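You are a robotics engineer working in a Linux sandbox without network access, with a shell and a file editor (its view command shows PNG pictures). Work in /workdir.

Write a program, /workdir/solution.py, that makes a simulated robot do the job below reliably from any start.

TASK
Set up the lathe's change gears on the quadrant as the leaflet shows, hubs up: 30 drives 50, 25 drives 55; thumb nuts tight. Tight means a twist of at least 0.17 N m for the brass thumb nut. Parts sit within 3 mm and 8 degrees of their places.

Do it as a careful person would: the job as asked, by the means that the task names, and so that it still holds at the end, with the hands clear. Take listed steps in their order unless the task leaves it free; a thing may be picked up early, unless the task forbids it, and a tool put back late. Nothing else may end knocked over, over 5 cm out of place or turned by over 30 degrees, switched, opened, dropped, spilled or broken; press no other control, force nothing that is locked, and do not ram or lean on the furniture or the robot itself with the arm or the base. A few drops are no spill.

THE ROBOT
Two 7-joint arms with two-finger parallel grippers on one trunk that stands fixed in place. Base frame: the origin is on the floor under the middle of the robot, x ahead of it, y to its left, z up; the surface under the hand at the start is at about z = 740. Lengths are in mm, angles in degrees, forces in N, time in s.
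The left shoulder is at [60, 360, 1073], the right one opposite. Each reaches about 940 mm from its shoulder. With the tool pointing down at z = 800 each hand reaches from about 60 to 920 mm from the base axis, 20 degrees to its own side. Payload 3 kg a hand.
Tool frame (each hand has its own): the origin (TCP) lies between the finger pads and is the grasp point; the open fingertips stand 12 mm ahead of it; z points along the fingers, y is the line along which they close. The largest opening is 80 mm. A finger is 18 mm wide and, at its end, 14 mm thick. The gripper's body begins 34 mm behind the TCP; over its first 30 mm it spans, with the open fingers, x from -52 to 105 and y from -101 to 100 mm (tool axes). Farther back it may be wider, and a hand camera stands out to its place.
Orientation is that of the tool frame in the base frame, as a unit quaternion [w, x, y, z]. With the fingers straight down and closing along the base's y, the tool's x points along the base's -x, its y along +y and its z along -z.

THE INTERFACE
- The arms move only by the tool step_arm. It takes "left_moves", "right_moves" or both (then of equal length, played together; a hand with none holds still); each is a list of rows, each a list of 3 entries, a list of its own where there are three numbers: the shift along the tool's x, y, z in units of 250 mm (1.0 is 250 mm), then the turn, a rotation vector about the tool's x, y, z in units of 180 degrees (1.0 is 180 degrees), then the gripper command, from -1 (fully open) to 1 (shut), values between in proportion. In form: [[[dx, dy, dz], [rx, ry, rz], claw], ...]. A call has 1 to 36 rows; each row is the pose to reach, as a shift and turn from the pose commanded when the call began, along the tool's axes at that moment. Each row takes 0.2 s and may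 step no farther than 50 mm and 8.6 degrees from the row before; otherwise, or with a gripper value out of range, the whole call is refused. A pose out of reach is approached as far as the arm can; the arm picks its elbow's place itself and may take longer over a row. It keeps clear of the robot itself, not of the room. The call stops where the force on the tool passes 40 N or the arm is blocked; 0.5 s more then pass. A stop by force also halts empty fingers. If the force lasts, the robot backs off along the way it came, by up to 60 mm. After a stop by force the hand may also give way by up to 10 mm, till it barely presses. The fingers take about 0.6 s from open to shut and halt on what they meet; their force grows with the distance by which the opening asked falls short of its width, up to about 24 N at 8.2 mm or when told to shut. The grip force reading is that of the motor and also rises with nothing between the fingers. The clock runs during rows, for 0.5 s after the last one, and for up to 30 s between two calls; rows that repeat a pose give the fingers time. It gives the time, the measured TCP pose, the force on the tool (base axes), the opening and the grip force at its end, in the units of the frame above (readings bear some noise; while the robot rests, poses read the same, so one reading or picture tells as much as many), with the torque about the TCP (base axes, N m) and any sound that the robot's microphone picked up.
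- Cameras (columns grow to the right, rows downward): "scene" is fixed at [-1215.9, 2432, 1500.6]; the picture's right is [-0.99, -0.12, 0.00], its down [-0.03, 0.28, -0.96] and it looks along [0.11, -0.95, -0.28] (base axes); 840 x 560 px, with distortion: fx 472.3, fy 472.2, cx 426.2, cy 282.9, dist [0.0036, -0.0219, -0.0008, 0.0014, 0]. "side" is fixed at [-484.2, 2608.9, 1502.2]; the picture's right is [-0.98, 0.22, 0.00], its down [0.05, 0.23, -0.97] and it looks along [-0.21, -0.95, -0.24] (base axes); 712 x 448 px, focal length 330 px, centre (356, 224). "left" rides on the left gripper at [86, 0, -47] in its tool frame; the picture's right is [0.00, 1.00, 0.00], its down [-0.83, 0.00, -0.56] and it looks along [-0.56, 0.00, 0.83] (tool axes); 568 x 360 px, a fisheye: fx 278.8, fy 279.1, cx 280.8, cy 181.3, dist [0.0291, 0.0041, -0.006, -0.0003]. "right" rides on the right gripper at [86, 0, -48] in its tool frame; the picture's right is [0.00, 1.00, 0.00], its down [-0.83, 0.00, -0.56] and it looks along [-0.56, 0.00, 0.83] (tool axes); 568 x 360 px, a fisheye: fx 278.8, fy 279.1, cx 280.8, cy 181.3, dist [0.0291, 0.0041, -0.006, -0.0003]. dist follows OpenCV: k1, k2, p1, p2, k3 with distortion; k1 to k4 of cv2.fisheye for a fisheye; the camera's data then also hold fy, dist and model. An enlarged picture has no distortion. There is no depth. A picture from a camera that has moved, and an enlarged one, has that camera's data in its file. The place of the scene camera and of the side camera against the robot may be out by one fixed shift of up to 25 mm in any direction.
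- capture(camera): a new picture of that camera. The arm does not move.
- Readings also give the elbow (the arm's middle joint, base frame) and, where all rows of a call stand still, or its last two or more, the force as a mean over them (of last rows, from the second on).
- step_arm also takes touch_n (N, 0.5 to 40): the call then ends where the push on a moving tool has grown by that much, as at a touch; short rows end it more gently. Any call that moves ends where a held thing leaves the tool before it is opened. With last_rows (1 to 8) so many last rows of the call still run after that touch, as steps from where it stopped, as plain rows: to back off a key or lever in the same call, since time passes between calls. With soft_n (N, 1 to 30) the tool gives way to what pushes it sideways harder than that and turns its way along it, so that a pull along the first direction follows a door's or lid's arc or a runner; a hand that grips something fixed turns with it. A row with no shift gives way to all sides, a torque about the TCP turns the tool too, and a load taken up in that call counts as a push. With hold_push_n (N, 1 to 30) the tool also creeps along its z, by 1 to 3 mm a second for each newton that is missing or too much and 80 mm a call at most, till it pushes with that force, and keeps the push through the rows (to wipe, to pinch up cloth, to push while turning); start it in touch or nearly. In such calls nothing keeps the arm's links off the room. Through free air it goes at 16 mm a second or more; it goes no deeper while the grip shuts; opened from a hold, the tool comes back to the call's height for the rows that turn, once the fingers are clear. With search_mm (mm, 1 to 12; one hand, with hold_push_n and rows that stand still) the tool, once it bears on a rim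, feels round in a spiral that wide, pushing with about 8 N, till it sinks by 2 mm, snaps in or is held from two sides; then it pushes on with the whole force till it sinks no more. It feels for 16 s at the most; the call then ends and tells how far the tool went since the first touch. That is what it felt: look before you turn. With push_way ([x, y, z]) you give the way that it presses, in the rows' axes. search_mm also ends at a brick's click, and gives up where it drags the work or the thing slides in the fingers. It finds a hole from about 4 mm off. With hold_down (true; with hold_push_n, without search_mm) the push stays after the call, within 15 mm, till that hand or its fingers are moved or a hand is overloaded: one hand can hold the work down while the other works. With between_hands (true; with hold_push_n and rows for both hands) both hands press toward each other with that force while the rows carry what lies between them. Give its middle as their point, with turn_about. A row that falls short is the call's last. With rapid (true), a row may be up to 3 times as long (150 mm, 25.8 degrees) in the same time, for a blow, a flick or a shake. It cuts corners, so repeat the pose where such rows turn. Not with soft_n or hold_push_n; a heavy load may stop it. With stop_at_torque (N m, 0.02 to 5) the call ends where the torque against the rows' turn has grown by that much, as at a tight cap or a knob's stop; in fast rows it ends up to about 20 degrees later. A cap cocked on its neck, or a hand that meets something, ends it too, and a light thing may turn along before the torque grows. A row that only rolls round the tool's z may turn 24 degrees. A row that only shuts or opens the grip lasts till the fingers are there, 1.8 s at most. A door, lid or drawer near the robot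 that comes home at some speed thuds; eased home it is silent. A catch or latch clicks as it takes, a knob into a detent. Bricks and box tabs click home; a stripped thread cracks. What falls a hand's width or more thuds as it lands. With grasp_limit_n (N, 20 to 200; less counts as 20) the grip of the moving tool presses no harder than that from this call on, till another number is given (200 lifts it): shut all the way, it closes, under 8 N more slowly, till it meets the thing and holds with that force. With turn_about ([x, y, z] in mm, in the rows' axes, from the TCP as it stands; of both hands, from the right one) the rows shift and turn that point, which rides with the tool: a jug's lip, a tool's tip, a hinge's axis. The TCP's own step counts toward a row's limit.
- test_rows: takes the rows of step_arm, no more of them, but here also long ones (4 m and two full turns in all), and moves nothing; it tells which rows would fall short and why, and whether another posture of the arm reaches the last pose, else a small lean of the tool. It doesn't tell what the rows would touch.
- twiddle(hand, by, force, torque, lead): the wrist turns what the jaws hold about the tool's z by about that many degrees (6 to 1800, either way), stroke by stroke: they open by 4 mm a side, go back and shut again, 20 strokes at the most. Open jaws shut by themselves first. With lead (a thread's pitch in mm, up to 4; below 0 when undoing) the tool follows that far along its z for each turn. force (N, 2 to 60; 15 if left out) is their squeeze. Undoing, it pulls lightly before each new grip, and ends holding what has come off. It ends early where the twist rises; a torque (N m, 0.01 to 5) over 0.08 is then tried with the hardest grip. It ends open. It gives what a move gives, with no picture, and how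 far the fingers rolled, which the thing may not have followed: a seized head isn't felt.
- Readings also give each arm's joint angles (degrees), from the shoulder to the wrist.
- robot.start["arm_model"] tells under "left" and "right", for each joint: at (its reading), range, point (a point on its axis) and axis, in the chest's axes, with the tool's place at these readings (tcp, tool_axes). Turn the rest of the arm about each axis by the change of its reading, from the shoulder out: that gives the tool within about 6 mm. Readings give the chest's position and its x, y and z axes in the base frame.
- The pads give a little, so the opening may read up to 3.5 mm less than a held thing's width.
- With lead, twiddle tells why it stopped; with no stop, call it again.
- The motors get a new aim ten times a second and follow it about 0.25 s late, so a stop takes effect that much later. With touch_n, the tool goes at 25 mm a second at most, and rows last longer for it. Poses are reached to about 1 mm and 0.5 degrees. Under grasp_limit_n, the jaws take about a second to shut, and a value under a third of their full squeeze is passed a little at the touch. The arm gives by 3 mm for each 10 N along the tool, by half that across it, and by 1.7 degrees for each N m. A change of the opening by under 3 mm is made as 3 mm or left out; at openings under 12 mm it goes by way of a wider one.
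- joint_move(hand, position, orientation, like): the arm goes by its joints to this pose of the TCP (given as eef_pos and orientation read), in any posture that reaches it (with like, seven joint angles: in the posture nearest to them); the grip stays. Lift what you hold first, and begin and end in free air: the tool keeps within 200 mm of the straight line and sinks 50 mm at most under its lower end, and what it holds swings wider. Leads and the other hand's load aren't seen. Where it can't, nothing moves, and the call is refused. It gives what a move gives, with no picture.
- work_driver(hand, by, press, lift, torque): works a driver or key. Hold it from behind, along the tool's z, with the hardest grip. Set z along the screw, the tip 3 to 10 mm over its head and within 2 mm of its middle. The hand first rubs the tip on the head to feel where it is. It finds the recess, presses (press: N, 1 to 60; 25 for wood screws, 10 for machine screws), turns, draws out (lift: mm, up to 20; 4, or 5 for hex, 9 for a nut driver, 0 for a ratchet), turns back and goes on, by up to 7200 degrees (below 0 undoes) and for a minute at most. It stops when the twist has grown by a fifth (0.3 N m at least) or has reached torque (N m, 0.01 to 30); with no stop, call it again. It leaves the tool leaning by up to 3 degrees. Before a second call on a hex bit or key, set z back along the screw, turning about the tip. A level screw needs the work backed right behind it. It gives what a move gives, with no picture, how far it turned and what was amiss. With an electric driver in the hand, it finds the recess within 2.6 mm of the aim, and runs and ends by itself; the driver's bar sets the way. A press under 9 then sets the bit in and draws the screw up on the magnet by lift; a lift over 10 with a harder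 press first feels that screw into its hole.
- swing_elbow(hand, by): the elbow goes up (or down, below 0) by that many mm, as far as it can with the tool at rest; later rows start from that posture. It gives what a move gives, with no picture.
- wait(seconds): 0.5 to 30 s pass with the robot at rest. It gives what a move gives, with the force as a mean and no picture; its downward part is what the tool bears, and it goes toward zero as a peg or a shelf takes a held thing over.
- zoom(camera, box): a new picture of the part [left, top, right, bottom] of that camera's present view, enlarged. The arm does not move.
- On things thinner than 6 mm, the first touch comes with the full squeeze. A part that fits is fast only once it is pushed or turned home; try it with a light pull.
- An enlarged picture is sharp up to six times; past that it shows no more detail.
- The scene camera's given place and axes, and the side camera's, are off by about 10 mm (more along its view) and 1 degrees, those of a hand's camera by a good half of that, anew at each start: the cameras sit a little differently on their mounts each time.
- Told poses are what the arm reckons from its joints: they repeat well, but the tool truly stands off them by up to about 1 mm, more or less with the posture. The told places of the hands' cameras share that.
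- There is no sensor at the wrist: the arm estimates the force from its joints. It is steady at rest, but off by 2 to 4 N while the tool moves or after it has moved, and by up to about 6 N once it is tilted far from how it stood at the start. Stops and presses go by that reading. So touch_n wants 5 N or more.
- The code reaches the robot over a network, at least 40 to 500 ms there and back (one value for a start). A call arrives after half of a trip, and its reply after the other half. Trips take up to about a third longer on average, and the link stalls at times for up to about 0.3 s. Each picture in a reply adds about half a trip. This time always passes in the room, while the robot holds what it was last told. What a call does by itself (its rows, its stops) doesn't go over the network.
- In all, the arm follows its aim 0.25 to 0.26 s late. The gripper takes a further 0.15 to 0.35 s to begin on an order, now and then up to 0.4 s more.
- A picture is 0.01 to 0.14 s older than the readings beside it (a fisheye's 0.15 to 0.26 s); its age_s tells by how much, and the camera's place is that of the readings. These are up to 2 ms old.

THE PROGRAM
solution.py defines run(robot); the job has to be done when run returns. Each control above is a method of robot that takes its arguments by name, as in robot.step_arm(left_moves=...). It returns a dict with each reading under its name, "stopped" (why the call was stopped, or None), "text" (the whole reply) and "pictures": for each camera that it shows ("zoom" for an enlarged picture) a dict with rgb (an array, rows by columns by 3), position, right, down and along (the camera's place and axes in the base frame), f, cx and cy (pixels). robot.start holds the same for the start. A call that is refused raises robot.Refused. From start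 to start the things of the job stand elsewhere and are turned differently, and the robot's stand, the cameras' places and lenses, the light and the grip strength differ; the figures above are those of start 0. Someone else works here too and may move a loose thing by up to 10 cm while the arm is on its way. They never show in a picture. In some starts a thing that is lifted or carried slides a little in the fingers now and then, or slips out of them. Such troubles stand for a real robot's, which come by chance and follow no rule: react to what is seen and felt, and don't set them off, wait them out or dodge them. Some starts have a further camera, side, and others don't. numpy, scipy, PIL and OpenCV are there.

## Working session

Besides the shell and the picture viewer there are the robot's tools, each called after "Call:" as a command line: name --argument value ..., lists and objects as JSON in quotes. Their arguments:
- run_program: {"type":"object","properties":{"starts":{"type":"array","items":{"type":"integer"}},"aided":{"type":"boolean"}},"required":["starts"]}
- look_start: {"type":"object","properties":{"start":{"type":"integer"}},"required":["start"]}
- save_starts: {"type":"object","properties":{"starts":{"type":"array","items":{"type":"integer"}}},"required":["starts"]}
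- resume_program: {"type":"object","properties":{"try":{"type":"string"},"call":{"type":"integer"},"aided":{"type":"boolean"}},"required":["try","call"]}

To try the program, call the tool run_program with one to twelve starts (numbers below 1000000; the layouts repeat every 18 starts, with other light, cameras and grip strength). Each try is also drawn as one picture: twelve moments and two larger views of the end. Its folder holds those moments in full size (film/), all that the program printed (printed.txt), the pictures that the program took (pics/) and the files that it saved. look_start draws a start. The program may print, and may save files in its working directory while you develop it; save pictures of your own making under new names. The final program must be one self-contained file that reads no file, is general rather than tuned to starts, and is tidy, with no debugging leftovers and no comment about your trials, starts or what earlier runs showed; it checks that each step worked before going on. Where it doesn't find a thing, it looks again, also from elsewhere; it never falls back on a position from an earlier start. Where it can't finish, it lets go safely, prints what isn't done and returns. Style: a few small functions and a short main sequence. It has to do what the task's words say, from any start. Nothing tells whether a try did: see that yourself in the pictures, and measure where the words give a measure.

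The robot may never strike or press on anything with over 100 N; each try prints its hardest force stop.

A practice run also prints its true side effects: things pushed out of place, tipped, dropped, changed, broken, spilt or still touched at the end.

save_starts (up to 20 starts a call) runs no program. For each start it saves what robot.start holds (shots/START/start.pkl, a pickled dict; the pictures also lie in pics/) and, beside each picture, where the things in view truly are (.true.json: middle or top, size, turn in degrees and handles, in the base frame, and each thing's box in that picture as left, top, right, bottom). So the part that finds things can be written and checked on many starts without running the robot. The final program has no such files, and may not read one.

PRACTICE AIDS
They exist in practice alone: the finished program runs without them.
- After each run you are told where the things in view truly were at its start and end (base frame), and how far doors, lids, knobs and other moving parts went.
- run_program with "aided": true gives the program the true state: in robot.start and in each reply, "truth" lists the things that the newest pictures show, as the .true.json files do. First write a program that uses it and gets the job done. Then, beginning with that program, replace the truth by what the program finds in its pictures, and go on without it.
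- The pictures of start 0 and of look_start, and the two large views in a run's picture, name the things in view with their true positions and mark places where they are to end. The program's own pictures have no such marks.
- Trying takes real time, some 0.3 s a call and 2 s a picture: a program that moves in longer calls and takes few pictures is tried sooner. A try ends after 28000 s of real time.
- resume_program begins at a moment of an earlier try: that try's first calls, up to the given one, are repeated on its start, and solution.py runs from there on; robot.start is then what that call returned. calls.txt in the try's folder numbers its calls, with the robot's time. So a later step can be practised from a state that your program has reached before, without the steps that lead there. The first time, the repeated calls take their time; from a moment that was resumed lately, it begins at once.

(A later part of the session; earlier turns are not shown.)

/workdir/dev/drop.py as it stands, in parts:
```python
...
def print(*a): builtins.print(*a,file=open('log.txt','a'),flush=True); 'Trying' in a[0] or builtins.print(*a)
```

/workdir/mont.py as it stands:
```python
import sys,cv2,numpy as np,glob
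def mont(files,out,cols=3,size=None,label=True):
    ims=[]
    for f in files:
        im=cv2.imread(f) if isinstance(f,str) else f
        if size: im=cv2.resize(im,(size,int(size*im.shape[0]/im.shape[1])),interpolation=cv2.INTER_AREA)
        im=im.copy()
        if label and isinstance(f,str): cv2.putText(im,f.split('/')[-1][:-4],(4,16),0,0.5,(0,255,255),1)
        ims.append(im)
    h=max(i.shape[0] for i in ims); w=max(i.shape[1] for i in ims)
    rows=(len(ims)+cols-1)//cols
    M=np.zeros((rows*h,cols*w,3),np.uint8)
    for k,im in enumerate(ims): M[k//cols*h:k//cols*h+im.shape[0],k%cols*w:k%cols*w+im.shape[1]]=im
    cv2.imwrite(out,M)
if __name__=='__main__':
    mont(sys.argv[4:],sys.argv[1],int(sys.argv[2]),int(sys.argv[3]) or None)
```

Call:
run_program --starts '[61,62,63,64,65,66,67,68,69,70,71,72]'

```text
start 61: the program ran to its end; ended at 1295 s after 312 calls; force stops 0; side effects: none; picture: runs/053_start61/film.png
truly, at the start (base frame, mm): twenty five tooth gear middle [614.0, -105.0, 757.0], turned 58.0 degrees; thirty tooth gear middle [781.0, 198.0, 757.0], turned 80.0 degrees; fifty tooth gear middle [743.0, 354.0, 757.0], turned 113.0 degrees; fifty five tooth gear middle [752.0, -175.0, 757.0], turned -156.0 degrees; bronze spacer middle [719.0, 221.0, 757.0], turned 124.0 degrees; bronze spacer middle [596.0, 364.0, 757.0], turned 23.0 degrees; black stud washer middle [585.0, 260.0, 759.0], turned -90.0 degrees; black stud washer middle [585.0, 200.0, 759.0], turned -90.0 degrees; black stud washer middle [585.0, 140.0, 759.0], turned -90.0 degrees; brass thumb nut middle [568.0, 55.0, 755.0], turned -74.0 degrees; brass thumb nut middle [567.0, -195.0, 755.0], turned -30.0 degrees; brass thumb nut middle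 [541.0, -128.0, 755.0], turned -172.0 degrees; forty tooth gear middle [645.0, -195.0, 757.0], turned -90.0 degrees; gear kit board middle [670.0, 55.0, 751.0], turned -90.0 degrees; gear quadrant middle [690.0, 55.0, 790.0], turned -90.0 degrees; yellow duster middle [678.0, 525.0, 766.0], its own corners [[653.0, 480.0, 741.0], [568.0, 539.0, 744.0], [713.0, 518.0, 810.0], [729.0, 438.0, 747.0]], 19% lying open
truly, at the end (base frame, mm): twenty five tooth gear middle [704.0, 55.0, 806.0], turned 97.0 degrees; thirty tooth gear middle [683.0, 101.0, 789.0], turned 93.0 degrees; fifty tooth gear middle [704.0, 55.0, 789.0], turned 59.0 degrees; fifty five tooth gear middle [682.0, 10.0, 806.0], turned -166.0 degrees; bronze spacer middle [682.0, 10.0, 789.0], turned 135.0 degrees; bronze spacer middle [683.0, 101.0, 806.0], turned 18.0 degrees; black stud washer middle [682.0, 9.0, 817.0], turned -84.0 degrees; black stud washer middle [704.0, 55.0, 817.0], turned -80.0 degrees; black stud washer middle [684.0, 101.0, 817.0], turned -139.0 degrees; brass thumb nut middle [683.0, 101.0, 825.0], turned -51.0 degrees; brass thumb nut middle [682.0, 10.0, 825.0], turned -54.0 degrees; brass thumb nut middle [704.0, 55.0, 825.0], turned -136.0 degrees; forty tooth gear middle [645.0, -195.0, 757.0], turned -90.0 degrees; yellow duster middle [678.0, 525.0, 766.0], its own corners [[653.0, 480.0, 741.0], [568.0, 539.0, 744.0], [713.0, 518.0, 810.0], [729.0, 438.0, 747.0]], 19% lying open; gear quadrant middle [690.0, 55.0, 790.0], turned -91.0 degrees; gear kit board middle [670.0, 55.0, 751.0], turned -90.0 degrees

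start 62: the program ran to its end; ended at 1569 s after 396 calls; force stops 0; side effects: none; picture: runs/053_start62/film.png
truly, at the start (base frame, mm): twenty five tooth gear middle [777.0, -125.0, 757.0], turned 101.0 degrees; thirty tooth gear middle [739.0, 266.0, 757.0], turned -165.0 degrees; fifty tooth gear middle [720.0, 358.0, 757.0], turned 103.0 degrees; fifty five tooth gear middle [769.0, -253.0, 757.0], turned 167.0 degrees; bronze spacer middle [781.0, 105.0, 757.0], turned 77.0 degrees; bronze spacer middle [634.0, 359.0, 757.0], turned 103.0 degrees; black stud washer middle [585.0, 260.0, 759.0], turned -90.0 degrees; black stud washer middle [585.0, 200.0, 759.0], turned -90.0 degrees; black stud washer middle [585.0, 140.0, 759.0], turned -90.0 degrees; brass thumb nut middle [542.0, 112.0, 755.0], turned 119.0 degrees; brass thumb nut middle [506.0, -70.0, 746.0], turned -43.0 degrees; brass thumb nut middle [543.0, 56.0, 755.0], turned 40.0 degrees; forty tooth gear middle [645.0, -195.0, 757.0], turned -90.0 degrees; yellow duster middle [678.0, 525.0, 766.0], its own corners [[653.0, 480.0, 741.0], [568.0, 539.0, 744.0], [713.0, 518.0, 810.0], [729.0, 438.0, 747.0]], 19% lying open; gear quadrant middle [690.0, 55.0, 790.0], turned -90.0 degrees; gear kit board middle [670.0, 55.0, 751.0], turned -90.0 degrees
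truly, at the end (base frame, mm): twenty five tooth gear middle [704.0, 55.0, 806.0], turned 79.0 degrees; thirty tooth gear middle [684.0, 101.0, 789.0], turned -157.0 degrees; fifty tooth gear middle [705.0, 55.0, 789.0], turned 29.0 degrees; fifty five tooth gear middle [682.0, 10.0, 806.0], turned 149.0 degrees; bronze spacer middle [684.0, 101.0, 806.0], turned 128.0 degrees; black stud washer middle [683.0, 10.0, 817.0], turned -85.0 degrees; black stud washer middle [705.0, 55.0, 817.0], turned -73.0 degrees; black stud washer middle [684.0, 101.0, 817.0], turned -142.0 degrees; brass thumb nut middle [684.0, 101.0, 825.0], turned 66.0 degrees; brass thumb nut middle [704.0, 55.0, 825.0], turned -69.0 degrees; brass thumb nut middle [683.0, 10.0, 825.0], turned -10.0 degrees; forty tooth gear middle [645.0, -195.0, 757.0], turned -90.0 degrees; yellow duster middle [678.0, 525.0, 766.0], its own corners [[653.0, 480.0, 741.0], [568.0, 539.0, 744.0], [713.0, 518.0, 810.0], [729.0, 438.0, 747.0]], 19% lying open; gear leaflet middle [928.0, 18.0, 873.0], turned -90.0 degrees; gear quadrant middle [690.0, 55.0, 790.0], turned -91.0 degrees; gear kit board middle [670.0, 55.0, 751.0], turned -90.0 degrees
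Trying again: the 50 tooth gear is not between the fingers.
Trying again: the spacer is not between the fingers.
Trying again: the 55 tooth gear is not between the fingers.
Trying again: the thumb nut is not between the fingers.
Trying again: the thumb nut needs a better hold.

start 63: the program ran to its end; ended at 1375 s after 329 calls; force stops 0; side effects: none; picture: runs/053_start63/film.png
truly, at the start (base frame, mm): twenty five tooth gear middle [781.0, 7.0, 757.0], turned -7.0 degrees; thirty tooth gear middle [605.0, 364.0, 757.0], turned -66.0 degrees; fifty tooth gear middle [758.0, 257.0, 757.0], turned -40.0 degrees; fifty five tooth gear middle [757.0, -188.0, 757.0], turned -58.0 degrees; bronze spacer middle [639.0, 241.0, 757.0], turned -124.0 degrees; bronze spacer middle [631.0, 194.0, 757.0], turned -42.0 degrees; black stud washer middle [585.0, 260.0, 759.0], turned -90.0 degrees; black stud washer middle [585.0, 200.0, 759.0], turned -90.0 degrees; black stud washer middle [585.0, 140.0, 759.0], turned -90.0 degrees; brass thumb nut middle [496.0, 38.0, 746.0], turned 90.0 degrees; brass thumb nut middle [500.0, -63.0, 746.0], turned 129.0 degrees; brass thumb nut middle [591.0, 97.0, 755.0], turned -77.0 degrees; forty tooth gear middle [645.0, -195.0, 757.0], turned -90.0 degrees; gear quadrant middle [690.0, 55.0, 790.0], turned -90.0 degrees; gear kit board middle [670.0, 55.0, 751.0], turned -90.0 degrees; yellow duster middle [678.0, 525.0, 766.0], its own corners [[653.0, 480.0, 741.0], [568.0, 539.0, 744.0], [713.0, 518.0, 810.0], [729.0, 438.0, 747.0]], 19% lying open
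truly, at the end (base frame, mm): twenty five tooth gear middle [704.0, 55.0, 806.0], turned -36.0 degrees; thirty tooth gear middle [683.0, 100.0, 789.0], turned -71.0 degrees; fifty tooth gear middle [704.0, 55.0, 789.0], turned -88.0 degrees; fifty five tooth gear middle [683.0, 10.0, 806.0], turned -66.0 degrees; bronze spacer middle [683.0, 101.0, 806.0], turned -112.0 degrees; black stud washer middle [704.0, 54.0, 817.0], turned -84.0 degrees; black stud washer middle [684.0, 100.0, 817.0], turned -84.0 degrees; black stud washer middle [683.0, 10.0, 817.0], turned -59.0 degrees; brass thumb nut middle [683.0, 101.0, 825.0], turned 40.0 degrees; brass thumb nut middle [682.0, 10.0, 825.0], turned 94.0 degrees; brass thumb nut middle [704.0, 55.0, 825.0], turned -56.0 degrees; forty tooth gear middle [645.0, -195.0, 757.0], turned -90.0 degrees; yellow duster middle [678.0, 525.0, 766.0], its own corners [[653.0, 480.0, 741.0], [568.0, 539.0, 744.0], [713.0, 518.0, 810.0], [729.0, 438.0, 747.0]], 19% lying open; polishing board middle [830.0, -195.0, 524.0], turned -90.0 degrees; gear quadrant middle [690.0, 55.0, 790.0], turned -90.0 degrees; gear leaflet middle [928.0, 35.0, 873.0], turned -88.0 degrees
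Trying again: the thumb nut is not between the fingers.

start 64: the program ran to its end; ended at 1222 s after 324 calls; force stops 0; side effects: none; picture: runs/053_start64/film.png
truly, at the start (base frame, mm): twenty five tooth gear middle [683.0, -97.0, 757.0], turned 137.0 degrees; thirty tooth gear middle [835.0, 135.0, 757.0], turned 94.0 degrees; fifty tooth gear middle [783.0, 293.0, 757.0], turned -176.0 degrees; fifty five tooth gear middle [828.0, -207.0, 757.0], turned 178.0 degrees; bronze spacer middle [691.0, 289.0, 757.0], turned 97.0 degrees; bronze spacer middle [660.0, 341.0, 757.0], turned -139.0 degrees; black stud washer middle [635.0, 260.0, 759.0], turned -90.0 degrees; black stud washer middle [635.0, 200.0, 759.0], turned -90.0 degrees; black stud washer middle [635.0, 140.0, 759.0], turned -90.0 degrees; brass thumb nut middle [556.0, 123.0, 746.0], turned -86.0 degrees; brass thumb nut middle [636.0, 40.0, 755.0], turned 15.0 degrees; brass thumb nut middle [566.0, -4.0, 746.0], turned 176.0 degrees; forty tooth gear middle [695.0, -195.0, 757.0], turned -90.0 degrees; gear quadrant middle [740.0, 55.0, 790.0], turned -90.0 degrees; gear kit board middle [720.0, 55.0, 751.0], turned -90.0 degrees
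truly, at the end (base frame, mm): twenty five tooth gear middle [754.0, 55.0, 806.0], turned -175.0 degrees; thirty tooth gear middle [733.0, 101.0, 789.0], turned 109.0 degrees; fifty tooth gear middle [754.0, 55.0, 789.0], turned 136.0 degrees; fifty five tooth gear middle [732.0, 9.0, 806.0], turned 180.0 degrees; bronze spacer middle [732.0, 10.0, 789.0], turned 108.0 degrees; bronze spacer middle [733.0, 101.0, 806.0], turned -139.0 degrees; black stud washer middle [732.0, 9.0, 817.0], turned -86.0 degrees; black stud washer middle [733.0, 101.0, 817.0], turned -80.0 degrees; black stud washer middle [753.0, 55.0, 817.0], turned -76.0 degrees; brass thumb nut middle [754.0, 55.0, 825.0], turned -79.0 degrees; brass thumb nut middle [733.0, 101.0, 825.0], turned 37.0 degrees; brass thumb nut middle [732.0, 9.0, 825.0], turned 163.0 degrees; forty tooth gear middle [695.0, -195.0, 757.0], turned -90.0 degrees; yellow duster middle [728.0, 525.0, 766.0], its own corners [[703.0, 480.0, 741.0], [618.0, 539.0, 744.0], [763.0, 518.0, 810.0], [779.0, 438.0, 747.0]], 19% lying open; gear quadrant middle [740.0, 55.0, 790.0], turned -91.0 degrees; gear kit board middle [720.0, 55.0, 751.0], turned -90.0 degrees
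Trying again: the spacer is not between the fingers.

start 65: the program ran to its end; ended at 1281 s after 310 calls; force stops 0; side effects: none; picture: runs/053_start65/film.png
truly, at the start (base frame, mm): twenty five tooth gear middle [644.0, -112.0, 757.0], turned 154.0 degrees; thirty tooth gear middle [758.0, 284.0, 757.0], turned 117.0 degrees; fifty tooth gear middle [719.0, 364.0, 757.0], turned -77.0 degrees; fifty five tooth gear middle [730.0, -239.0, 757.0], turned -79.0 degrees; bronze spacer middle [683.0, 294.0, 757.0], turned -90.0 degrees; bronze spacer middle [603.0, 355.0, 757.0], turned 34.0 degrees; black stud washer middle [585.0, 260.0, 759.0], turned -90.0 degrees; black stud washer middle [585.0, 200.0, 759.0], turned -90.0 degrees; black stud washer middle [585.0, 140.0, 759.0], turned -90.0 degrees; brass thumb nut middle [536.0, 84.0, 755.0], turned 165.0 degrees; brass thumb nut middle [499.0, -56.0, 746.0], turned -162.0 degrees; brass thumb nut middle [602.0, -24.0, 755.0], turned -93.0 degrees; gear quadrant middle [690.0, 55.0, 790.0], turned -90.0 degrees; gear kit board middle [670.0, 55.0, 751.0], turned -90.0 degrees; yellow duster middle [678.0, 525.0, 766.0], its own corners [[654.0, 479.0, 741.0], [568.0, 539.0, 744.0], [713.0, 518.0, 810.0], [729.0, 438.0, 747.0]], 19% lying open; forty tooth gear middle [645.0, -195.0, 757.0], turned -90.0 degrees
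truly, at the end (base frame, mm): twenty five tooth gear middle [704.0, 55.0, 806.0], turned 130.0 degrees; thirty tooth gear middle [683.0, 100.0, 789.0], turned 125.0 degrees; fifty tooth gear middle [704.0, 55.0, 789.0], turned -133.0 degrees; fifty five tooth gear middle [683.0, 9.0, 806.0], turned -76.0 degrees; bronze spacer middle [683.0, 100.0, 806.0], turned -81.0 degrees; bronze spacer middle [683.0, 9.0, 789.0], turned 34.0 degrees; black stud washer middle [704.0, 55.0, 817.0], turned -81.0 degrees; black stud washer middle [682.0, 9.0, 817.0], turned -79.0 degrees; black stud washer middle [683.0, 101.0, 817.0], turned -138.0 degrees; brass thumb nut middle [683.0, 100.0, 825.0], turned 118.0 degrees; brass thumb nut middle [704.0, 55.0, 825.0], turned 152.0 degrees; brass thumb nut middle [683.0, 9.0, 825.0], turned -78.0 degrees; forty tooth gear middle [645.0, -195.0, 757.0], turned -90.0 degrees; yellow duster middle [678.0, 525.0, 766.0], its own corners [[654.0, 479.0, 741.0], [568.0, 539.0, 744.0], [713.0, 518.0, 810.0], [729.0, 438.0, 747.0]], 19% lying open; gear leaflet middle [926.0, 25.0, 873.0], turned -92.0 degrees; gear quadrant middle [690.0, 55.0, 790.0], turned -90.0 degrees

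start 66: the program ran to its end; ended at 1478 s after 380 calls; force stops 0; side effects: none; picture: runs/053_start66/film.png
truly, at the start (base frame, mm): twenty five tooth gear middle [658.0, -227.0, 757.0], turned -79.0 degrees; thirty tooth gear middle [653.0, 180.0, 757.0], turned -89.0 degrees; fifty tooth gear middle [748.0, 196.0, 757.0], turned 96.0 degrees; fifty five tooth gear middle [736.0, -320.0, 757.0], turned 2.0 degrees; bronze spacer middle [667.0, 257.0, 757.0], turned -40.0 degrees; bronze spacer middle [591.0, 222.0, 757.0], turned 63.0 degrees; black stud washer middle [585.0, 160.0, 759.0], turned -90.0 degrees; black stud washer middle [585.0, 100.0, 759.0], turned -90.0 degrees; black stud washer middle [585.0, 40.0, 759.0], turned -90.0 degrees; brass thumb nut middle [506.0, -114.0, 746.0], turned -40.0 degrees; brass thumb nut middle [530.0, 0.0, 752.0], turned -126.0 degrees; brass thumb nut middle [588.0, -258.0, 755.0], turned 136.0 degrees; gear quadrant middle [690.0, -45.0, 790.0], turned -90.0 degrees; gear kit board middle [670.0, -45.0, 751.0], turned -90.0 degrees; yellow duster middle [678.0, 425.0, 766.0], its own corners [[654.0, 380.0, 741.0], [568.0, 439.0, 744.0], [713.0, 418.0, 810.0], [729.0, 338.0, 747.0]], 19% lying open; forty tooth gear middle [645.0, -295.0, 757.0], turned -90.0 degrees
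truly, at the end (base frame, mm): twenty five tooth gear middle [704.0, -45.0, 806.0], turned -72.0 degrees; thirty tooth gear middle [683.0, 1.0, 789.0], turned -72.0 degrees; fifty tooth gear middle [704.0, -44.0, 789.0], turned 56.0 degrees; fifty five tooth gear middle [682.0, -90.0, 806.0], turned 22.0 degrees; bronze spacer middle [684.0, 1.0, 806.0], turned -28.0 degrees; bronze spacer middle [682.0, -90.0, 789.0], turned 78.0 degrees; black stud washer middle [703.0, -45.0, 817.0], turned -140.0 degrees; black stud washer middle [682.0, -89.0, 817.0], turned -136.0 degrees; black stud washer middle [684.0, 1.0, 817.0], turned -67.0 degrees; brass thumb nut middle [704.0, -44.0, 825.0], turned -67.0 degrees; brass thumb nut middle [682.0, -90.0, 825.0], turned -93.0 degrees; brass thumb nut middle [683.0, 1.0, 825.0], turned 113.0 degrees; forty tooth gear middle [645.0, -295.0, 757.0], turned -90.0 degrees; gear leaflet middle [925.0, -77.0, 873.0], turned -89.0 degrees; gear quadrant middle [690.0, -44.0, 790.0], turned -91.0 degrees; yellow duster middle [678.0, 425.0, 766.0], its own corners [[654.0, 380.0, 741.0], [568.0, 439.0, 744.0], [713.0, 418.0, 810.0], [729.0, 338.0, 747.0]], 19% lying open
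Trying again: the spacer is not between the fingers.
Trying again: the 25 tooth gear is not between the fingers.
Trying again: the 55 tooth gear is not between the fingers.
Trying again: the thumb nut needs a better hold.

start 67: the program ran to its end; ended at 1284 s after 331 calls; force stops 0; side effects: none; picture: runs/053_start67/film.png
truly, at the start (base frame, mm): twenty five tooth gear middle [713.0, -89.0, 757.0], turned -18.0 degrees; thirty tooth gear middle [774.0, 201.0, 757.0], turned -138.0 degrees; fifty tooth gear middle [586.0, 360.0, 757.0], turned 128.0 degrees; fifty five tooth gear middle [740.0, -195.0, 757.0], turned -90.0 degrees; bronze spacer middle [498.0, 183.0, 748.0], turned -25.0 degrees; bronze spacer middle [752.0, 345.0, 757.0], turned 82.0 degrees; black stud washer middle [585.0, 260.0, 759.0], turned -90.0 degrees; black stud washer middle [585.0, 200.0, 759.0], turned -90.0 degrees; black stud washer middle [585.0, 140.0, 759.0], turned -90.0 degrees; brass thumb nut middle [527.0, -154.0, 751.0], turned 105.0 degrees; brass thumb nut middle [501.0, 87.0, 746.0], turned -99.0 degrees; brass thumb nut middle [507.0, 20.0, 746.0], turned -86.0 degrees; gear quadrant middle [690.0, 55.0, 790.0], turned -90.0 degrees; gear kit board middle [670.0, 55.0, 751.0], turned -90.0 degrees; gear leaflet middle [920.0, 55.0, 873.0], turned -90.0 degrees; forty tooth gear middle [645.0, -195.0, 757.0], turned -90.0 degrees
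truly, at the end (base frame, mm): twenty five tooth gear middle [704.0, 55.0, 806.0], turned -63.0 degrees; thirty tooth gear middle [683.0, 101.0, 789.0], turned -128.0 degrees; fifty tooth gear middle [704.0, 55.0, 789.0], turned 84.0 degrees; fifty five tooth gear middle [683.0, 10.0, 806.0], turned -87.0 degrees; bronze spacer middle [683.0, 101.0, 806.0], turned -10.0 degrees; bronze spacer middle [682.0, 10.0, 789.0], turned 81.0 degrees; black stud washer middle [682.0, 10.0, 817.0], turned -84.0 degrees; black stud washer middle [704.0, 56.0, 817.0], turned -80.0 degrees; black stud washer middle [683.0, 101.0, 817.0], turned -141.0 degrees; brass thumb nut middle [683.0, 10.0, 825.0], turned 136.0 degrees; brass thumb nut middle [683.0, 101.0, 825.0], turned -82.0 degrees; brass thumb nut middle [704.0, 55.0, 825.0], turned -109.0 degrees; forty tooth gear middle [645.0, -195.0, 757.0], turned -90.0 degrees; yellow duster middle [678.0, 525.0, 766.0], its own corners [[653.0, 480.0, 741.0], [568.0, 539.0, 744.0], [713.0, 518.0, 810.0], [729.0, 438.0, 747.0]], 19% lying open; gear quadrant middle [690.0, 55.0, 790.0], turned -90.0 degrees; gear kit board middle [670.0, 55.0, 751.0], turned -90.0 degrees
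Trying again: the thumb nut needs a better hold.

start 68: the program ran to its end; ended at 1315 s after 333 calls; force stops 0; side effects: none; picture: runs/053_start68/film.png
truly, at the start (base frame, mm): twenty five tooth gear middle [671.0, -94.0, 757.0], turned -57.0 degrees; thirty tooth gear middle [603.0, 357.0, 757.0], turned -130.0 degrees; fifty tooth gear middle [728.0, 327.0, 757.0], turned -166.0 degrees; fifty five tooth gear middle [753.0, -221.0, 757.0], turned 144.0 degrees; bronze spacer middle [747.0, 181.0, 757.0], turned -94.0 degrees; bronze spacer middle [772.0, 135.0, 757.0], turned 21.0 degrees; black stud washer middle [585.0, 260.0, 759.0], turned -90.0 degrees; black stud washer middle [585.0, 200.0, 759.0], turned -90.0 degrees; black stud washer middle [585.0, 140.0, 759.0], turned -90.0 degrees; brass thumb nut middle [578.0, 13.0, 755.0], turned 14.0 degrees; brass thumb nut middle [595.0, -133.0, 755.0], turned 171.0 degrees; brass thumb nut middle [526.0, -35.0, 751.0], turned -102.0 degrees; forty tooth gear middle [645.0, -195.0, 757.0], turned -90.0 degrees; gear quadrant middle [690.0, 55.0, 790.0], turned -90.0 degrees; gear kit board middle [670.0, 55.0, 751.0], turned -90.0 degrees; yellow duster middle [678.0, 525.0, 766.0], its own corners [[653.0, 480.0, 741.0], [568.0, 539.0, 744.0], [713.0, 518.0, 810.0], [729.0, 438.0, 747.0]], 19% lying open
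truly, at the end (base frame, mm): twenty five tooth gear middle [704.0, 55.0, 806.0], turned -80.0 degrees; thirty tooth gear middle [683.0, 101.0, 789.0], turned -131.0 degrees; fifty tooth gear middle [704.0, 55.0, 789.0], turned 142.0 degrees; fifty five tooth gear middle [682.0, 10.0, 806.0], turned 137.0 degrees; bronze spacer middle [682.0, 10.0, 789.0], turned -18.0 degrees; bronze spacer middle [683.0, 101.0, 806.0], turned 44.0 degrees; black stud washer middle [682.0, 9.0, 817.0], turned -85.0 degrees; black stud washer middle [703.0, 55.0, 817.0], turned -75.0 degrees; black stud washer middle [683.0, 101.0, 817.0], turned -141.0 degrees; brass thumb nut middle [683.0, 101.0, 825.0], turned -31.0 degrees; brass thumb nut middle [704.0, 55.0, 825.0], turned 142.0 degrees; brass thumb nut middle [682.0, 10.0, 825.0], turned -80.0 degrees; forty tooth gear middle [645.0, -195.0, 757.0], turned -90.0 degrees; yellow duster middle [678.0, 525.0, 766.0], its own corners [[653.0, 480.0, 741.0], [568.0, 539.0, 744.0], [713.0, 518.0, 810.0], [729.0, 438.0, 747.0]], 19% lying open; gear leaflet middle [930.0, -35.0, 873.0], turned -90.0 degrees; gear quadrant middle [690.0, 55.0, 790.0], turned -91.0 degrees
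Trying again: the spacer is not between the fingers.
Trying again: the thumb nut needs a better hold.

start 69: the program ran to its end; ended at 1354 s after 312 calls; force stops 0; side effects: none; picture: runs/053_start69/film.png
truly, at the start (base frame, mm): twenty five tooth gear middle [633.0, -128.0, 757.0], turned -157.0 degrees; thirty tooth gear middle [614.0, 344.0, 757.0], turned 102.0 degrees; fifty tooth gear middle [756.0, 353.0, 757.0], turned -37.0 degrees; fifty five tooth gear middle [758.0, -217.0, 757.0], turned -16.0 degrees; bronze spacer middle [722.0, -107.0, 757.0], turned 11.0 degrees; bronze spacer middle [543.0, 174.0, 757.0], turned -32.0 degrees; black stud washer middle [585.0, 260.0, 759.0], turned -90.0 degrees; black stud washer middle [585.0, 200.0, 759.0], turned -90.0 degrees; black stud washer middle [585.0, 140.0, 759.0], turned -90.0 degrees; brass thumb nut middle [547.0, -19.0, 755.0], turned -113.0 degrees; brass thumb nut middle [509.0, -71.0, 746.0], turned -41.0 degrees; brass thumb nut middle [550.0, 40.0, 755.0], turned 99.0 degrees; forty tooth gear middle [645.0, -195.0, 757.0], turned -90.0 degrees; gear quadrant middle [690.0, 55.0, 790.0], turned -90.0 degrees; gear kit board middle [670.0, 55.0, 751.0], turned -90.0 degrees; yellow duster middle [678.0, 525.0, 766.0], its own corners [[653.0, 480.0, 741.0], [568.0, 539.0, 744.0], [713.0, 518.0, 810.0], [729.0, 438.0, 747.0]], 19% lying open
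truly, at the end (base frame, mm): twenty five tooth gear middle [704.0, 55.0, 806.0], turned -118.0 degrees; thirty tooth gear middle [683.0, 101.0, 789.0], turned 102.0 degrees; fifty tooth gear middle [704.0, 55.0, 789.0], turned -91.0 degrees; fifty five tooth gear middle [682.0, 10.0, 806.0], turned -17.0 degrees; bronze spacer middle [683.0, 101.0, 806.0], turned -30.0 degrees; bronze spacer middle [682.0, 10.0, 789.0], turned -79.0 degrees; black stud washer middle [682.0, 10.0, 817.0], turned -78.0 degrees; black stud washer middle [704.0, 56.0, 817.0], turned -80.0 degrees; black stud washer middle [683.0, 100.0, 817.0], turned -140.0 degrees; brass thumb nut middle [704.0, 55.0, 825.0], turned -160.0 degrees; brass thumb nut middle [682.0, 10.0, 825.0], turned -65.0 degrees; brass thumb nut middle [683.0, 101.0, 825.0], turned 52.0 degrees; forty tooth gear middle [645.0, -195.0, 757.0], turned -90.0 degrees; yellow duster middle [678.0, 525.0, 766.0], its own corners [[653.0, 480.0, 741.0], [568.0, 539.0, 744.0], [713.0, 518.0, 810.0], [729.0, 438.0, 747.0]], 19% lying open; gear leaflet middle [932.0, 27.0, 873.0], turned -91.0 degrees; gear quadrant middle [690.0, 55.0, 790.0], turned -91.0 degrees

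start 70: the program ran to its end; ended at 1340 s after 306 calls; force stops 0; side effects: none; picture: runs/053_start70/film.png
truly, at the start (base frame, mm): twenty five tooth gear middle [824.0, 141.0, 757.0], turned -71.0 degrees; thirty tooth gear middle [756.0, 190.0, 757.0], turned -90.0 degrees; fifty tooth gear middle [825.0, 294.0, 757.0], turned 123.0 degrees; fifty five tooth gear middle [832.0, -264.0, 757.0], turned 17.0 degrees; bronze spacer middle [705.0, 282.0, 757.0], turned 141.0 degrees; bronze spacer middle [559.0, 99.0, 748.0], turned -137.0 degrees; black stud washer middle [635.0, 210.0, 759.0], turned -90.0 degrees; black stud washer middle [635.0, 150.0, 759.0], turned -90.0 degrees; black stud washer middle [635.0, 90.0, 759.0], turned -90.0 degrees; brass thumb nut middle [542.0, -65.0, 746.0], turned -131.0 degrees; brass thumb nut middle [660.0, -152.0, 755.0], turned -136.0 degrees; brass thumb nut middle [557.0, 43.0, 746.0], turned -24.0 degrees; forty tooth gear middle [695.0, -245.0, 757.0], turned -90.0 degrees; yellow duster middle [728.0, 475.0, 766.0], its own corners [[703.0, 430.0, 741.0], [618.0, 489.0, 744.0], [763.0, 468.0, 810.0], [779.0, 388.0, 747.0]], 19% lying open; gear quadrant middle [740.0, 5.0, 790.0], turned -90.0 degrees; gear kit board middle [720.0, 5.0, 751.0], turned -90.0 degrees
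truly, at the end (base frame, mm): twenty five tooth gear middle [754.0, 5.0, 806.0], turned -56.0 degrees; thirty tooth gear middle [733.0, 51.0, 789.0], turned -78.0 degrees; fifty tooth gear middle [754.0, 5.0, 789.0], turned 75.0 degrees; fifty five tooth gear middle [733.0, -40.0, 806.0], turned 22.0 degrees; bronze spacer middle [732.0, -41.0, 789.0], turned 144.0 degrees; bronze spacer middle [733.0, 51.0, 806.0], turned -125.0 degrees; black stud washer middle [732.0, -40.0, 817.0], turned -80.0 degrees; black stud washer middle [733.0, 51.0, 817.0], turned -79.0 degrees; black stud washer middle [754.0, 5.0, 817.0], turned -70.0 degrees; brass thumb nut middle [733.0, 51.0, 825.0], turned -169.0 degrees; brass thumb nut middle [754.0, 5.0, 825.0], turned -166.0 degrees; brass thumb nut middle [732.0, -40.0, 825.0], turned -15.0 degrees; forty tooth gear middle [695.0, -245.0, 757.0], turned -90.0 degrees; gear quadrant middle [740.0, 5.0, 790.0], turned -90.0 degrees; yellow duster middle [728.0, 475.0, 766.0], its own corners [[703.0, 430.0, 741.0], [618.0, 489.0, 744.0], [763.0, 468.0, 810.0], [779.0, 388.0, 747.0]], 19% lying open; gear kit board middle [720.0, 5.0, 751.0], turned -90.0 degrees

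start 71: the program ran to its end; ended at 1274 s after 325 calls; force stops 0; side effects: none; picture: runs/053_start71/film.png
truly, at the start (base frame, mm): twenty five tooth gear middle [781.0, 1.0, 757.0], turned 156.0 degrees; thirty tooth gear middle [782.0, 248.0, 757.0], turned 155.0 degrees; fifty tooth gear middle [766.0, 345.0, 757.0], turned -77.0 degrees; fifty five tooth gear middle [740.0, -195.0, 757.0], turned -90.0 degrees; bronze spacer middle [625.0, 336.0, 757.0], turned 43.0 degrees; bronze spacer middle [627.0, 226.0, 757.0], turned -170.0 degrees; black stud washer middle [585.0, 260.0, 759.0], turned -90.0 degrees; black stud washer middle [585.0, 200.0, 759.0], turned -90.0 degrees; black stud washer middle [585.0, 140.0, 759.0], turned -90.0 degrees; brass thumb nut middle [591.0, 71.0, 755.0], turned -23.0 degrees; brass thumb nut middle [583.0, 9.0, 755.0], turned 29.0 degrees; brass thumb nut middle [525.0, -145.0, 751.0], turned -177.0 degrees; forty tooth gear middle [645.0, -195.0, 757.0], turned -90.0 degrees; gear quadrant middle [690.0, 55.0, 790.0], turned -90.0 degrees; gear kit board middle [670.0, 55.0, 751.0], turned -90.0 degrees
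truly, at the end (base frame, mm): twenty five tooth gear middle [704.0, 55.0, 806.0], turned 179.0 degrees; thirty tooth gear middle [683.0, 101.0, 789.0], turned 163.0 degrees; fifty tooth gear middle [704.0, 55.0, 789.0], turned -127.0 degrees; fifty five tooth gear middle [682.0, 10.0, 806.0], turned -93.0 degrees; bronze spacer middle [683.0, 101.0, 806.0], turned 47.0 degrees; black stud washer middle [703.0, 55.0, 817.0], turned -83.0 degrees; black stud washer middle [682.0, 10.0, 817.0], turned -81.0 degrees; black stud washer middle [683.0, 101.0, 817.0], turned -140.0 degrees; brass thumb nut middle [683.0, 101.0, 825.0], turned -1.0 degrees; brass thumb nut middle [704.0, 55.0, 825.0], turned -13.0 degrees; brass thumb nut middle [682.0, 10.0, 825.0], turned 175.0 degrees; forty tooth gear middle [645.0, -195.0, 757.0], turned -90.0 degrees; yellow duster middle [678.0, 525.0, 766.0], its own corners [[653.0, 480.0, 741.0], [568.0, 539.0, 744.0], [713.0, 518.0, 810.0], [729.0, 438.0, 747.0]], 19% lying open; gear quadrant middle [690.0, 55.0, 790.0], turned -91.0 degrees; gear kit board middle [670.0, 55.0, 751.0], turned -90.0 degrees
Trying again: the washer is not between the fingers.

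start 72: the program ran to its end; ended at 1245 s after 319 calls; force stops 0; side effects: none; picture: runs/053_start72/film.png
truly, at the start (base frame, mm): twenty five tooth gear middle [733.0, -126.0, 757.0], turned -99.0 degrees; thirty tooth gear middle [792.0, 234.0, 757.0], turned -170.0 degrees; fifty tooth gear middle [828.0, 331.0, 757.0], turned 65.0 degrees; fifty five tooth gear middle [790.0, -195.0, 757.0], turned -90.0 degrees; bronze spacer middle [620.0, 348.0, 757.0], turned 19.0 degrees; bronze spacer middle [821.0, 137.0, 757.0], turned -170.0 degrees; black stud washer middle [635.0, 260.0, 759.0], turned -90.0 degrees; black stud washer middle [635.0, 200.0, 759.0], turned -90.0 degrees; black stud washer middle [635.0, 140.0, 759.0], turned -90.0 degrees; brass thumb nut middle [549.0, -104.0, 746.0], turned 71.0 degrees; brass thumb nut middle [592.0, -213.0, 755.0], turned 150.0 degrees; brass thumb nut middle [657.0, -138.0, 755.0], turned -105.0 degrees; gear kit board middle [720.0, 55.0, 751.0], turned -90.0 degrees; gear quadrant middle [740.0, 55.0, 790.0], turned -90.0 degrees; forty tooth gear middle [695.0, -195.0, 757.0], turned -90.0 degrees; yellow duster middle [728.0, 525.0, 766.0], its own corners [[703.0, 480.0, 741.0], [618.0, 539.0, 744.0], [763.0, 518.0, 810.0], [779.0, 438.0, 747.0]], 19% lying open
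truly, at the end (base frame, mm): twenty five tooth gear middle [753.0, 55.0, 806.0], turned -87.0 degrees; thirty tooth gear middle [733.0, 101.0, 789.0], turned -167.0 degrees; fifty tooth gear middle [754.0, 55.0, 789.0], turned 13.0 degrees; fifty five tooth gear middle [732.0, 10.0, 806.0], turned -90.0 degrees; bronze spacer middle [732.0, 10.0, 789.0], turned 18.0 degrees; bronze spacer middle [733.0, 101.0, 806.0], turned -158.0 degrees; black stud washer middle [732.0, 10.0, 817.0], turned -82.0 degrees; black stud washer middle [732.0, 101.0, 817.0], turned -80.0 degrees; black stud washer middle [754.0, 55.0, 817.0], turned -76.0 degrees; brass thumb nut middle [754.0, 55.0, 825.0], turned 98.0 degrees; brass thumb nut middle [732.0, 10.0, 825.0], turned 139.0 degrees; brass thumb nut middle [733.0, 101.0, 825.0], turned -74.0 degrees; forty tooth gear middle [695.0, -195.0, 757.0], turned -90.0 degrees; yellow duster middle [728.0, 525.0, 766.0], its own corners [[703.0, 480.0, 741.0], [618.0, 539.0, 744.0], [763.0, 518.0, 810.0], [779.0, 438.0, 747.0]], 19% lying open; gear quadrant middle [740.0, 55.0, 790.0], turned -91.0 degrees; gear kit board middle [720.0, 55.0, 751.0], turned -90.0 degrees
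Trying again: the 25 tooth gear needs a better hold.
```

```bash
cd /workdir; md5sum solution.py runs/053_start62/solution.py; python3 - <<'EOF'
import glob,os
from mont import mont
out=[]
for r,s in [('052',51),('052',55),('052',59),('053',62),('053',63),('053',64),('053',66),('053',68),('053',71)]:
    d=f'runs/{r}_start{s}'
    L=[l.split() for l in open(d+'/calls.txt')]
    L=[l for l in L if l and l[0].isdigit()]
    fs=[f for f in sorted(glob.glob(d+'/pics/*.png')) if not os.path.basename(f).startswith('000')]
    m=dict(zip([i for i,l in enumerate(L) if l[3] in('zoom','capture')],fs))
    caps=[i for i,l in enumerate(L) if l[3]=='capture']
    print('==',s,[L[i][0] for i in caps])
    for i in caps[5:]:
        print('  ',' '.join(f"{l[3][:4]}:{float(l[1])-float(p[1]):.1f}" for p,l in zip(L[i-12:i],L[i-11:i+1])))
        if r=='053':
            ks=sorted(m); k=ks.index(i)
            out+=[m[ks[k-1]],m[ks[k+1]]]
mont(out,'my/final_check2.png',6,260)
EOF
```

```text
bb71b06f62cf6f7857ce3638adc563c6  solution.py
bb71b06f62cf6f7857ce3638adc563c6  runs/053_start62/solution.py
== 51 ['5', '37', '47', '52', '59', '71', '268']
   zoom:0.7 zoom:2.7 step:5.8 step:2.9 zoom:0.3 step:2.0 step:4.7 step:2.2 step:2.2 step:2.0 step:2.3 capt:0.3
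   zoom:0.2 step:3.4 zoom:0.4 step:2.1 step:4.9 step:2.5 step:2.0 step:2.6 zoom:0.3 step:2.5 step:2.2 capt:0.3
== 55 ['4', '37', '47', '51', '56', '206']
   step:1.5 zoom:0.3 step:3.3 zoom:0.3 step:2.0 step:4.7 step:2.2 step:1.9 step:1.7 step:1.3 step:2.1 capt:0.4
== 59 ['5', '37', '47', '52', '58', '140']
   step:4.5 step:2.8 zoom:0.1 step:1.9 step:4.5 step:2.1 step:1.8 step:2.3 zoom:0.2 step:2.3 step:2.1 capt:0.1
== 62 ['4', '35', '44', '49', '55', '101', '137', '187', '274']
   step:1.5 zoom:0.3 step:4.4 zoom:0.4 step:2.0 step:4.7 step:2.2 step:2.1 step:1.6 step:1.7 step:2.2 capt:0.4
   step:1.8 step:3.5 zoom:0.3 step:2.9 zoom:0.4 step:2.3 step:4.9 step:2.5 step:2.0 step:2.1 step:2.3 capt:0.3
   step:1.6 zoom:0.5 step:4.1 zoom:0.3 step:2.2 step:4.6 step:2.3 step:2.0 step:1.9 step:1.4 step:2.3 capt:0.3
   step:1.7 zoom:0.3 step:3.4 zoom:0.4 step:2.2 step:5.1 step:2.2 step:2.1 step:2.0 step:1.5 step:2.6 capt:0.4
== 63 ['4', '37', '49', '54', '59', '225']
   step:1.7 step:1.7 zoom:0.3 step:3.7 zoom:0.4 step:2.1 step:5.5 step:2.2 step:2.3 step:2.1 step:2.8 capt:0.4
== 64 ['4', '36', '47', '52', '58', '85']
   step:1.5 step:1.4 zoom:0.0 step:3.1 zoom:0.1 step:1.8 step:4.3 step:2.0 step:1.7 step:1.8 step:1.9 capt:0.1
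== 66 ['4', '37', '46', '52', '59', '120', '156', '191']
   step:1.8 step:3.2 zoom:0.4 step:4.0 zoom:0.3 step:2.1 step:4.8 step:2.2 step:2.1 step:2.0 step:2.2 capt:0.3
   zoom:0.3 step:5.2 step:2.4 zoom:0.3 step:2.1 step:4.6 step:2.4 step:2.0 step:1.7 step:1.4 step:2.3 capt:0.2
   step:1.6 step:1.7 zoom:0.5 step:3.9 zoom:0.3 step:2.0 step:4.6 step:2.5 step:2.0 step:2.1 step:2.3 capt:0.3
== 68 ['4', '37', '48', '51', '58', '86']
   step:1.8 step:1.4 zoom:0.2 step:3.0 zoom:0.2 step:2.3 step:4.8 step:2.2 step:2.1 step:2.0 step:2.2 capt:0.2
== 71 ['4', '37', '50', '53', '58', '190']
   step:1.4 zoom:0.1 step:4.9 step:2.8 zoom:0.1 step:1.8 step:4.6 step:2.2 step:1.8 step:2.1 step:2.0 capt:0.1
```

View /workdir/my/final_check2.png

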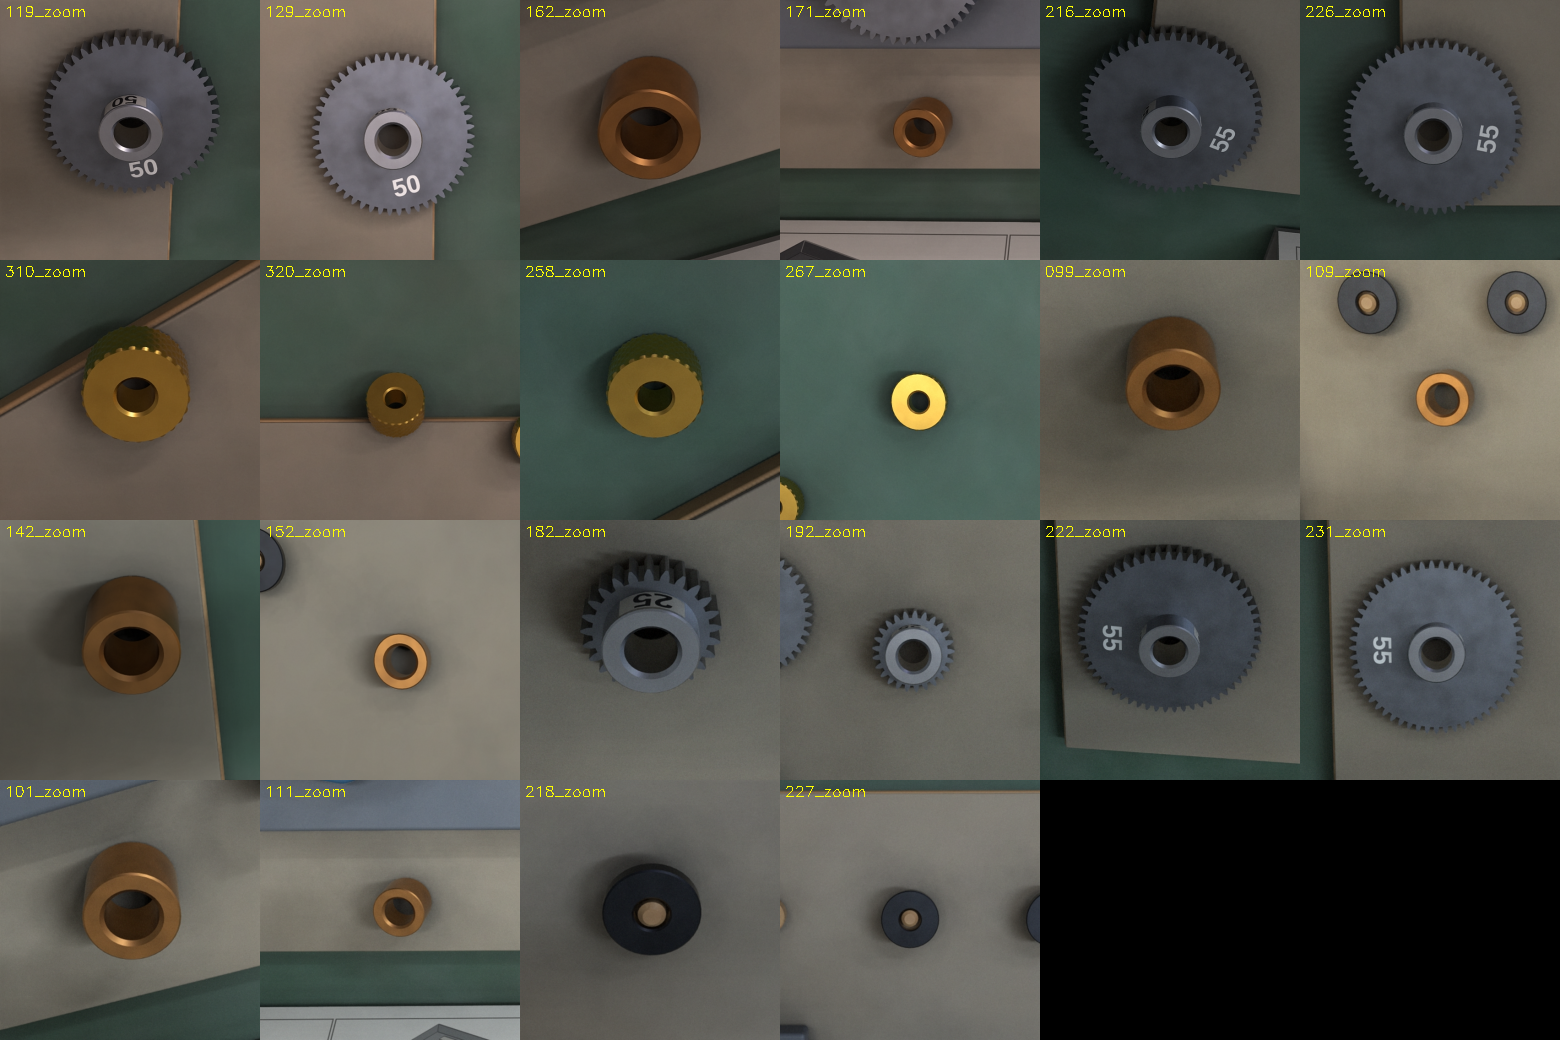

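View /workdir/runs/053_start62/film.png

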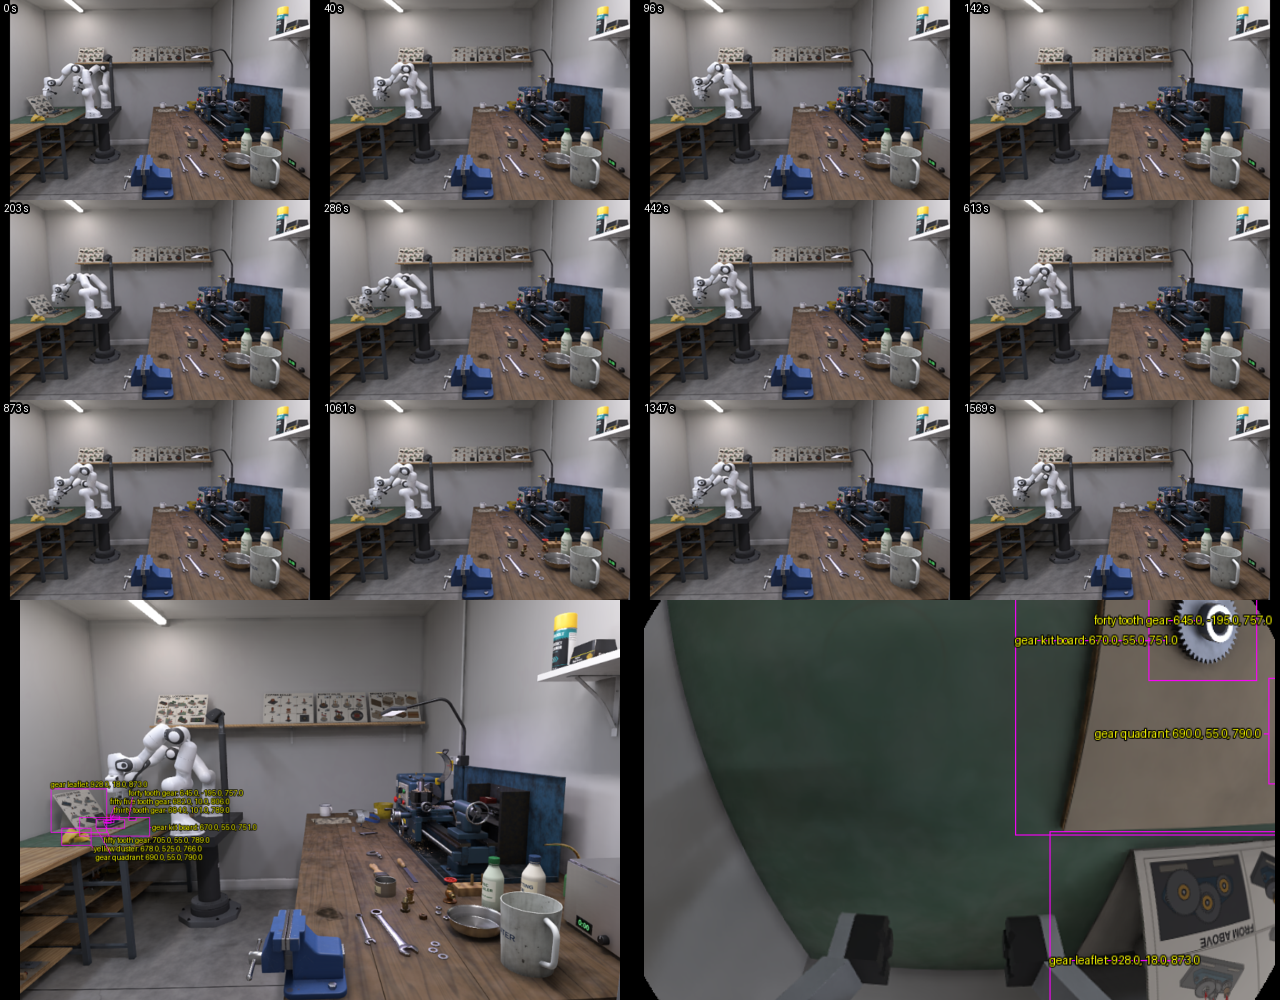

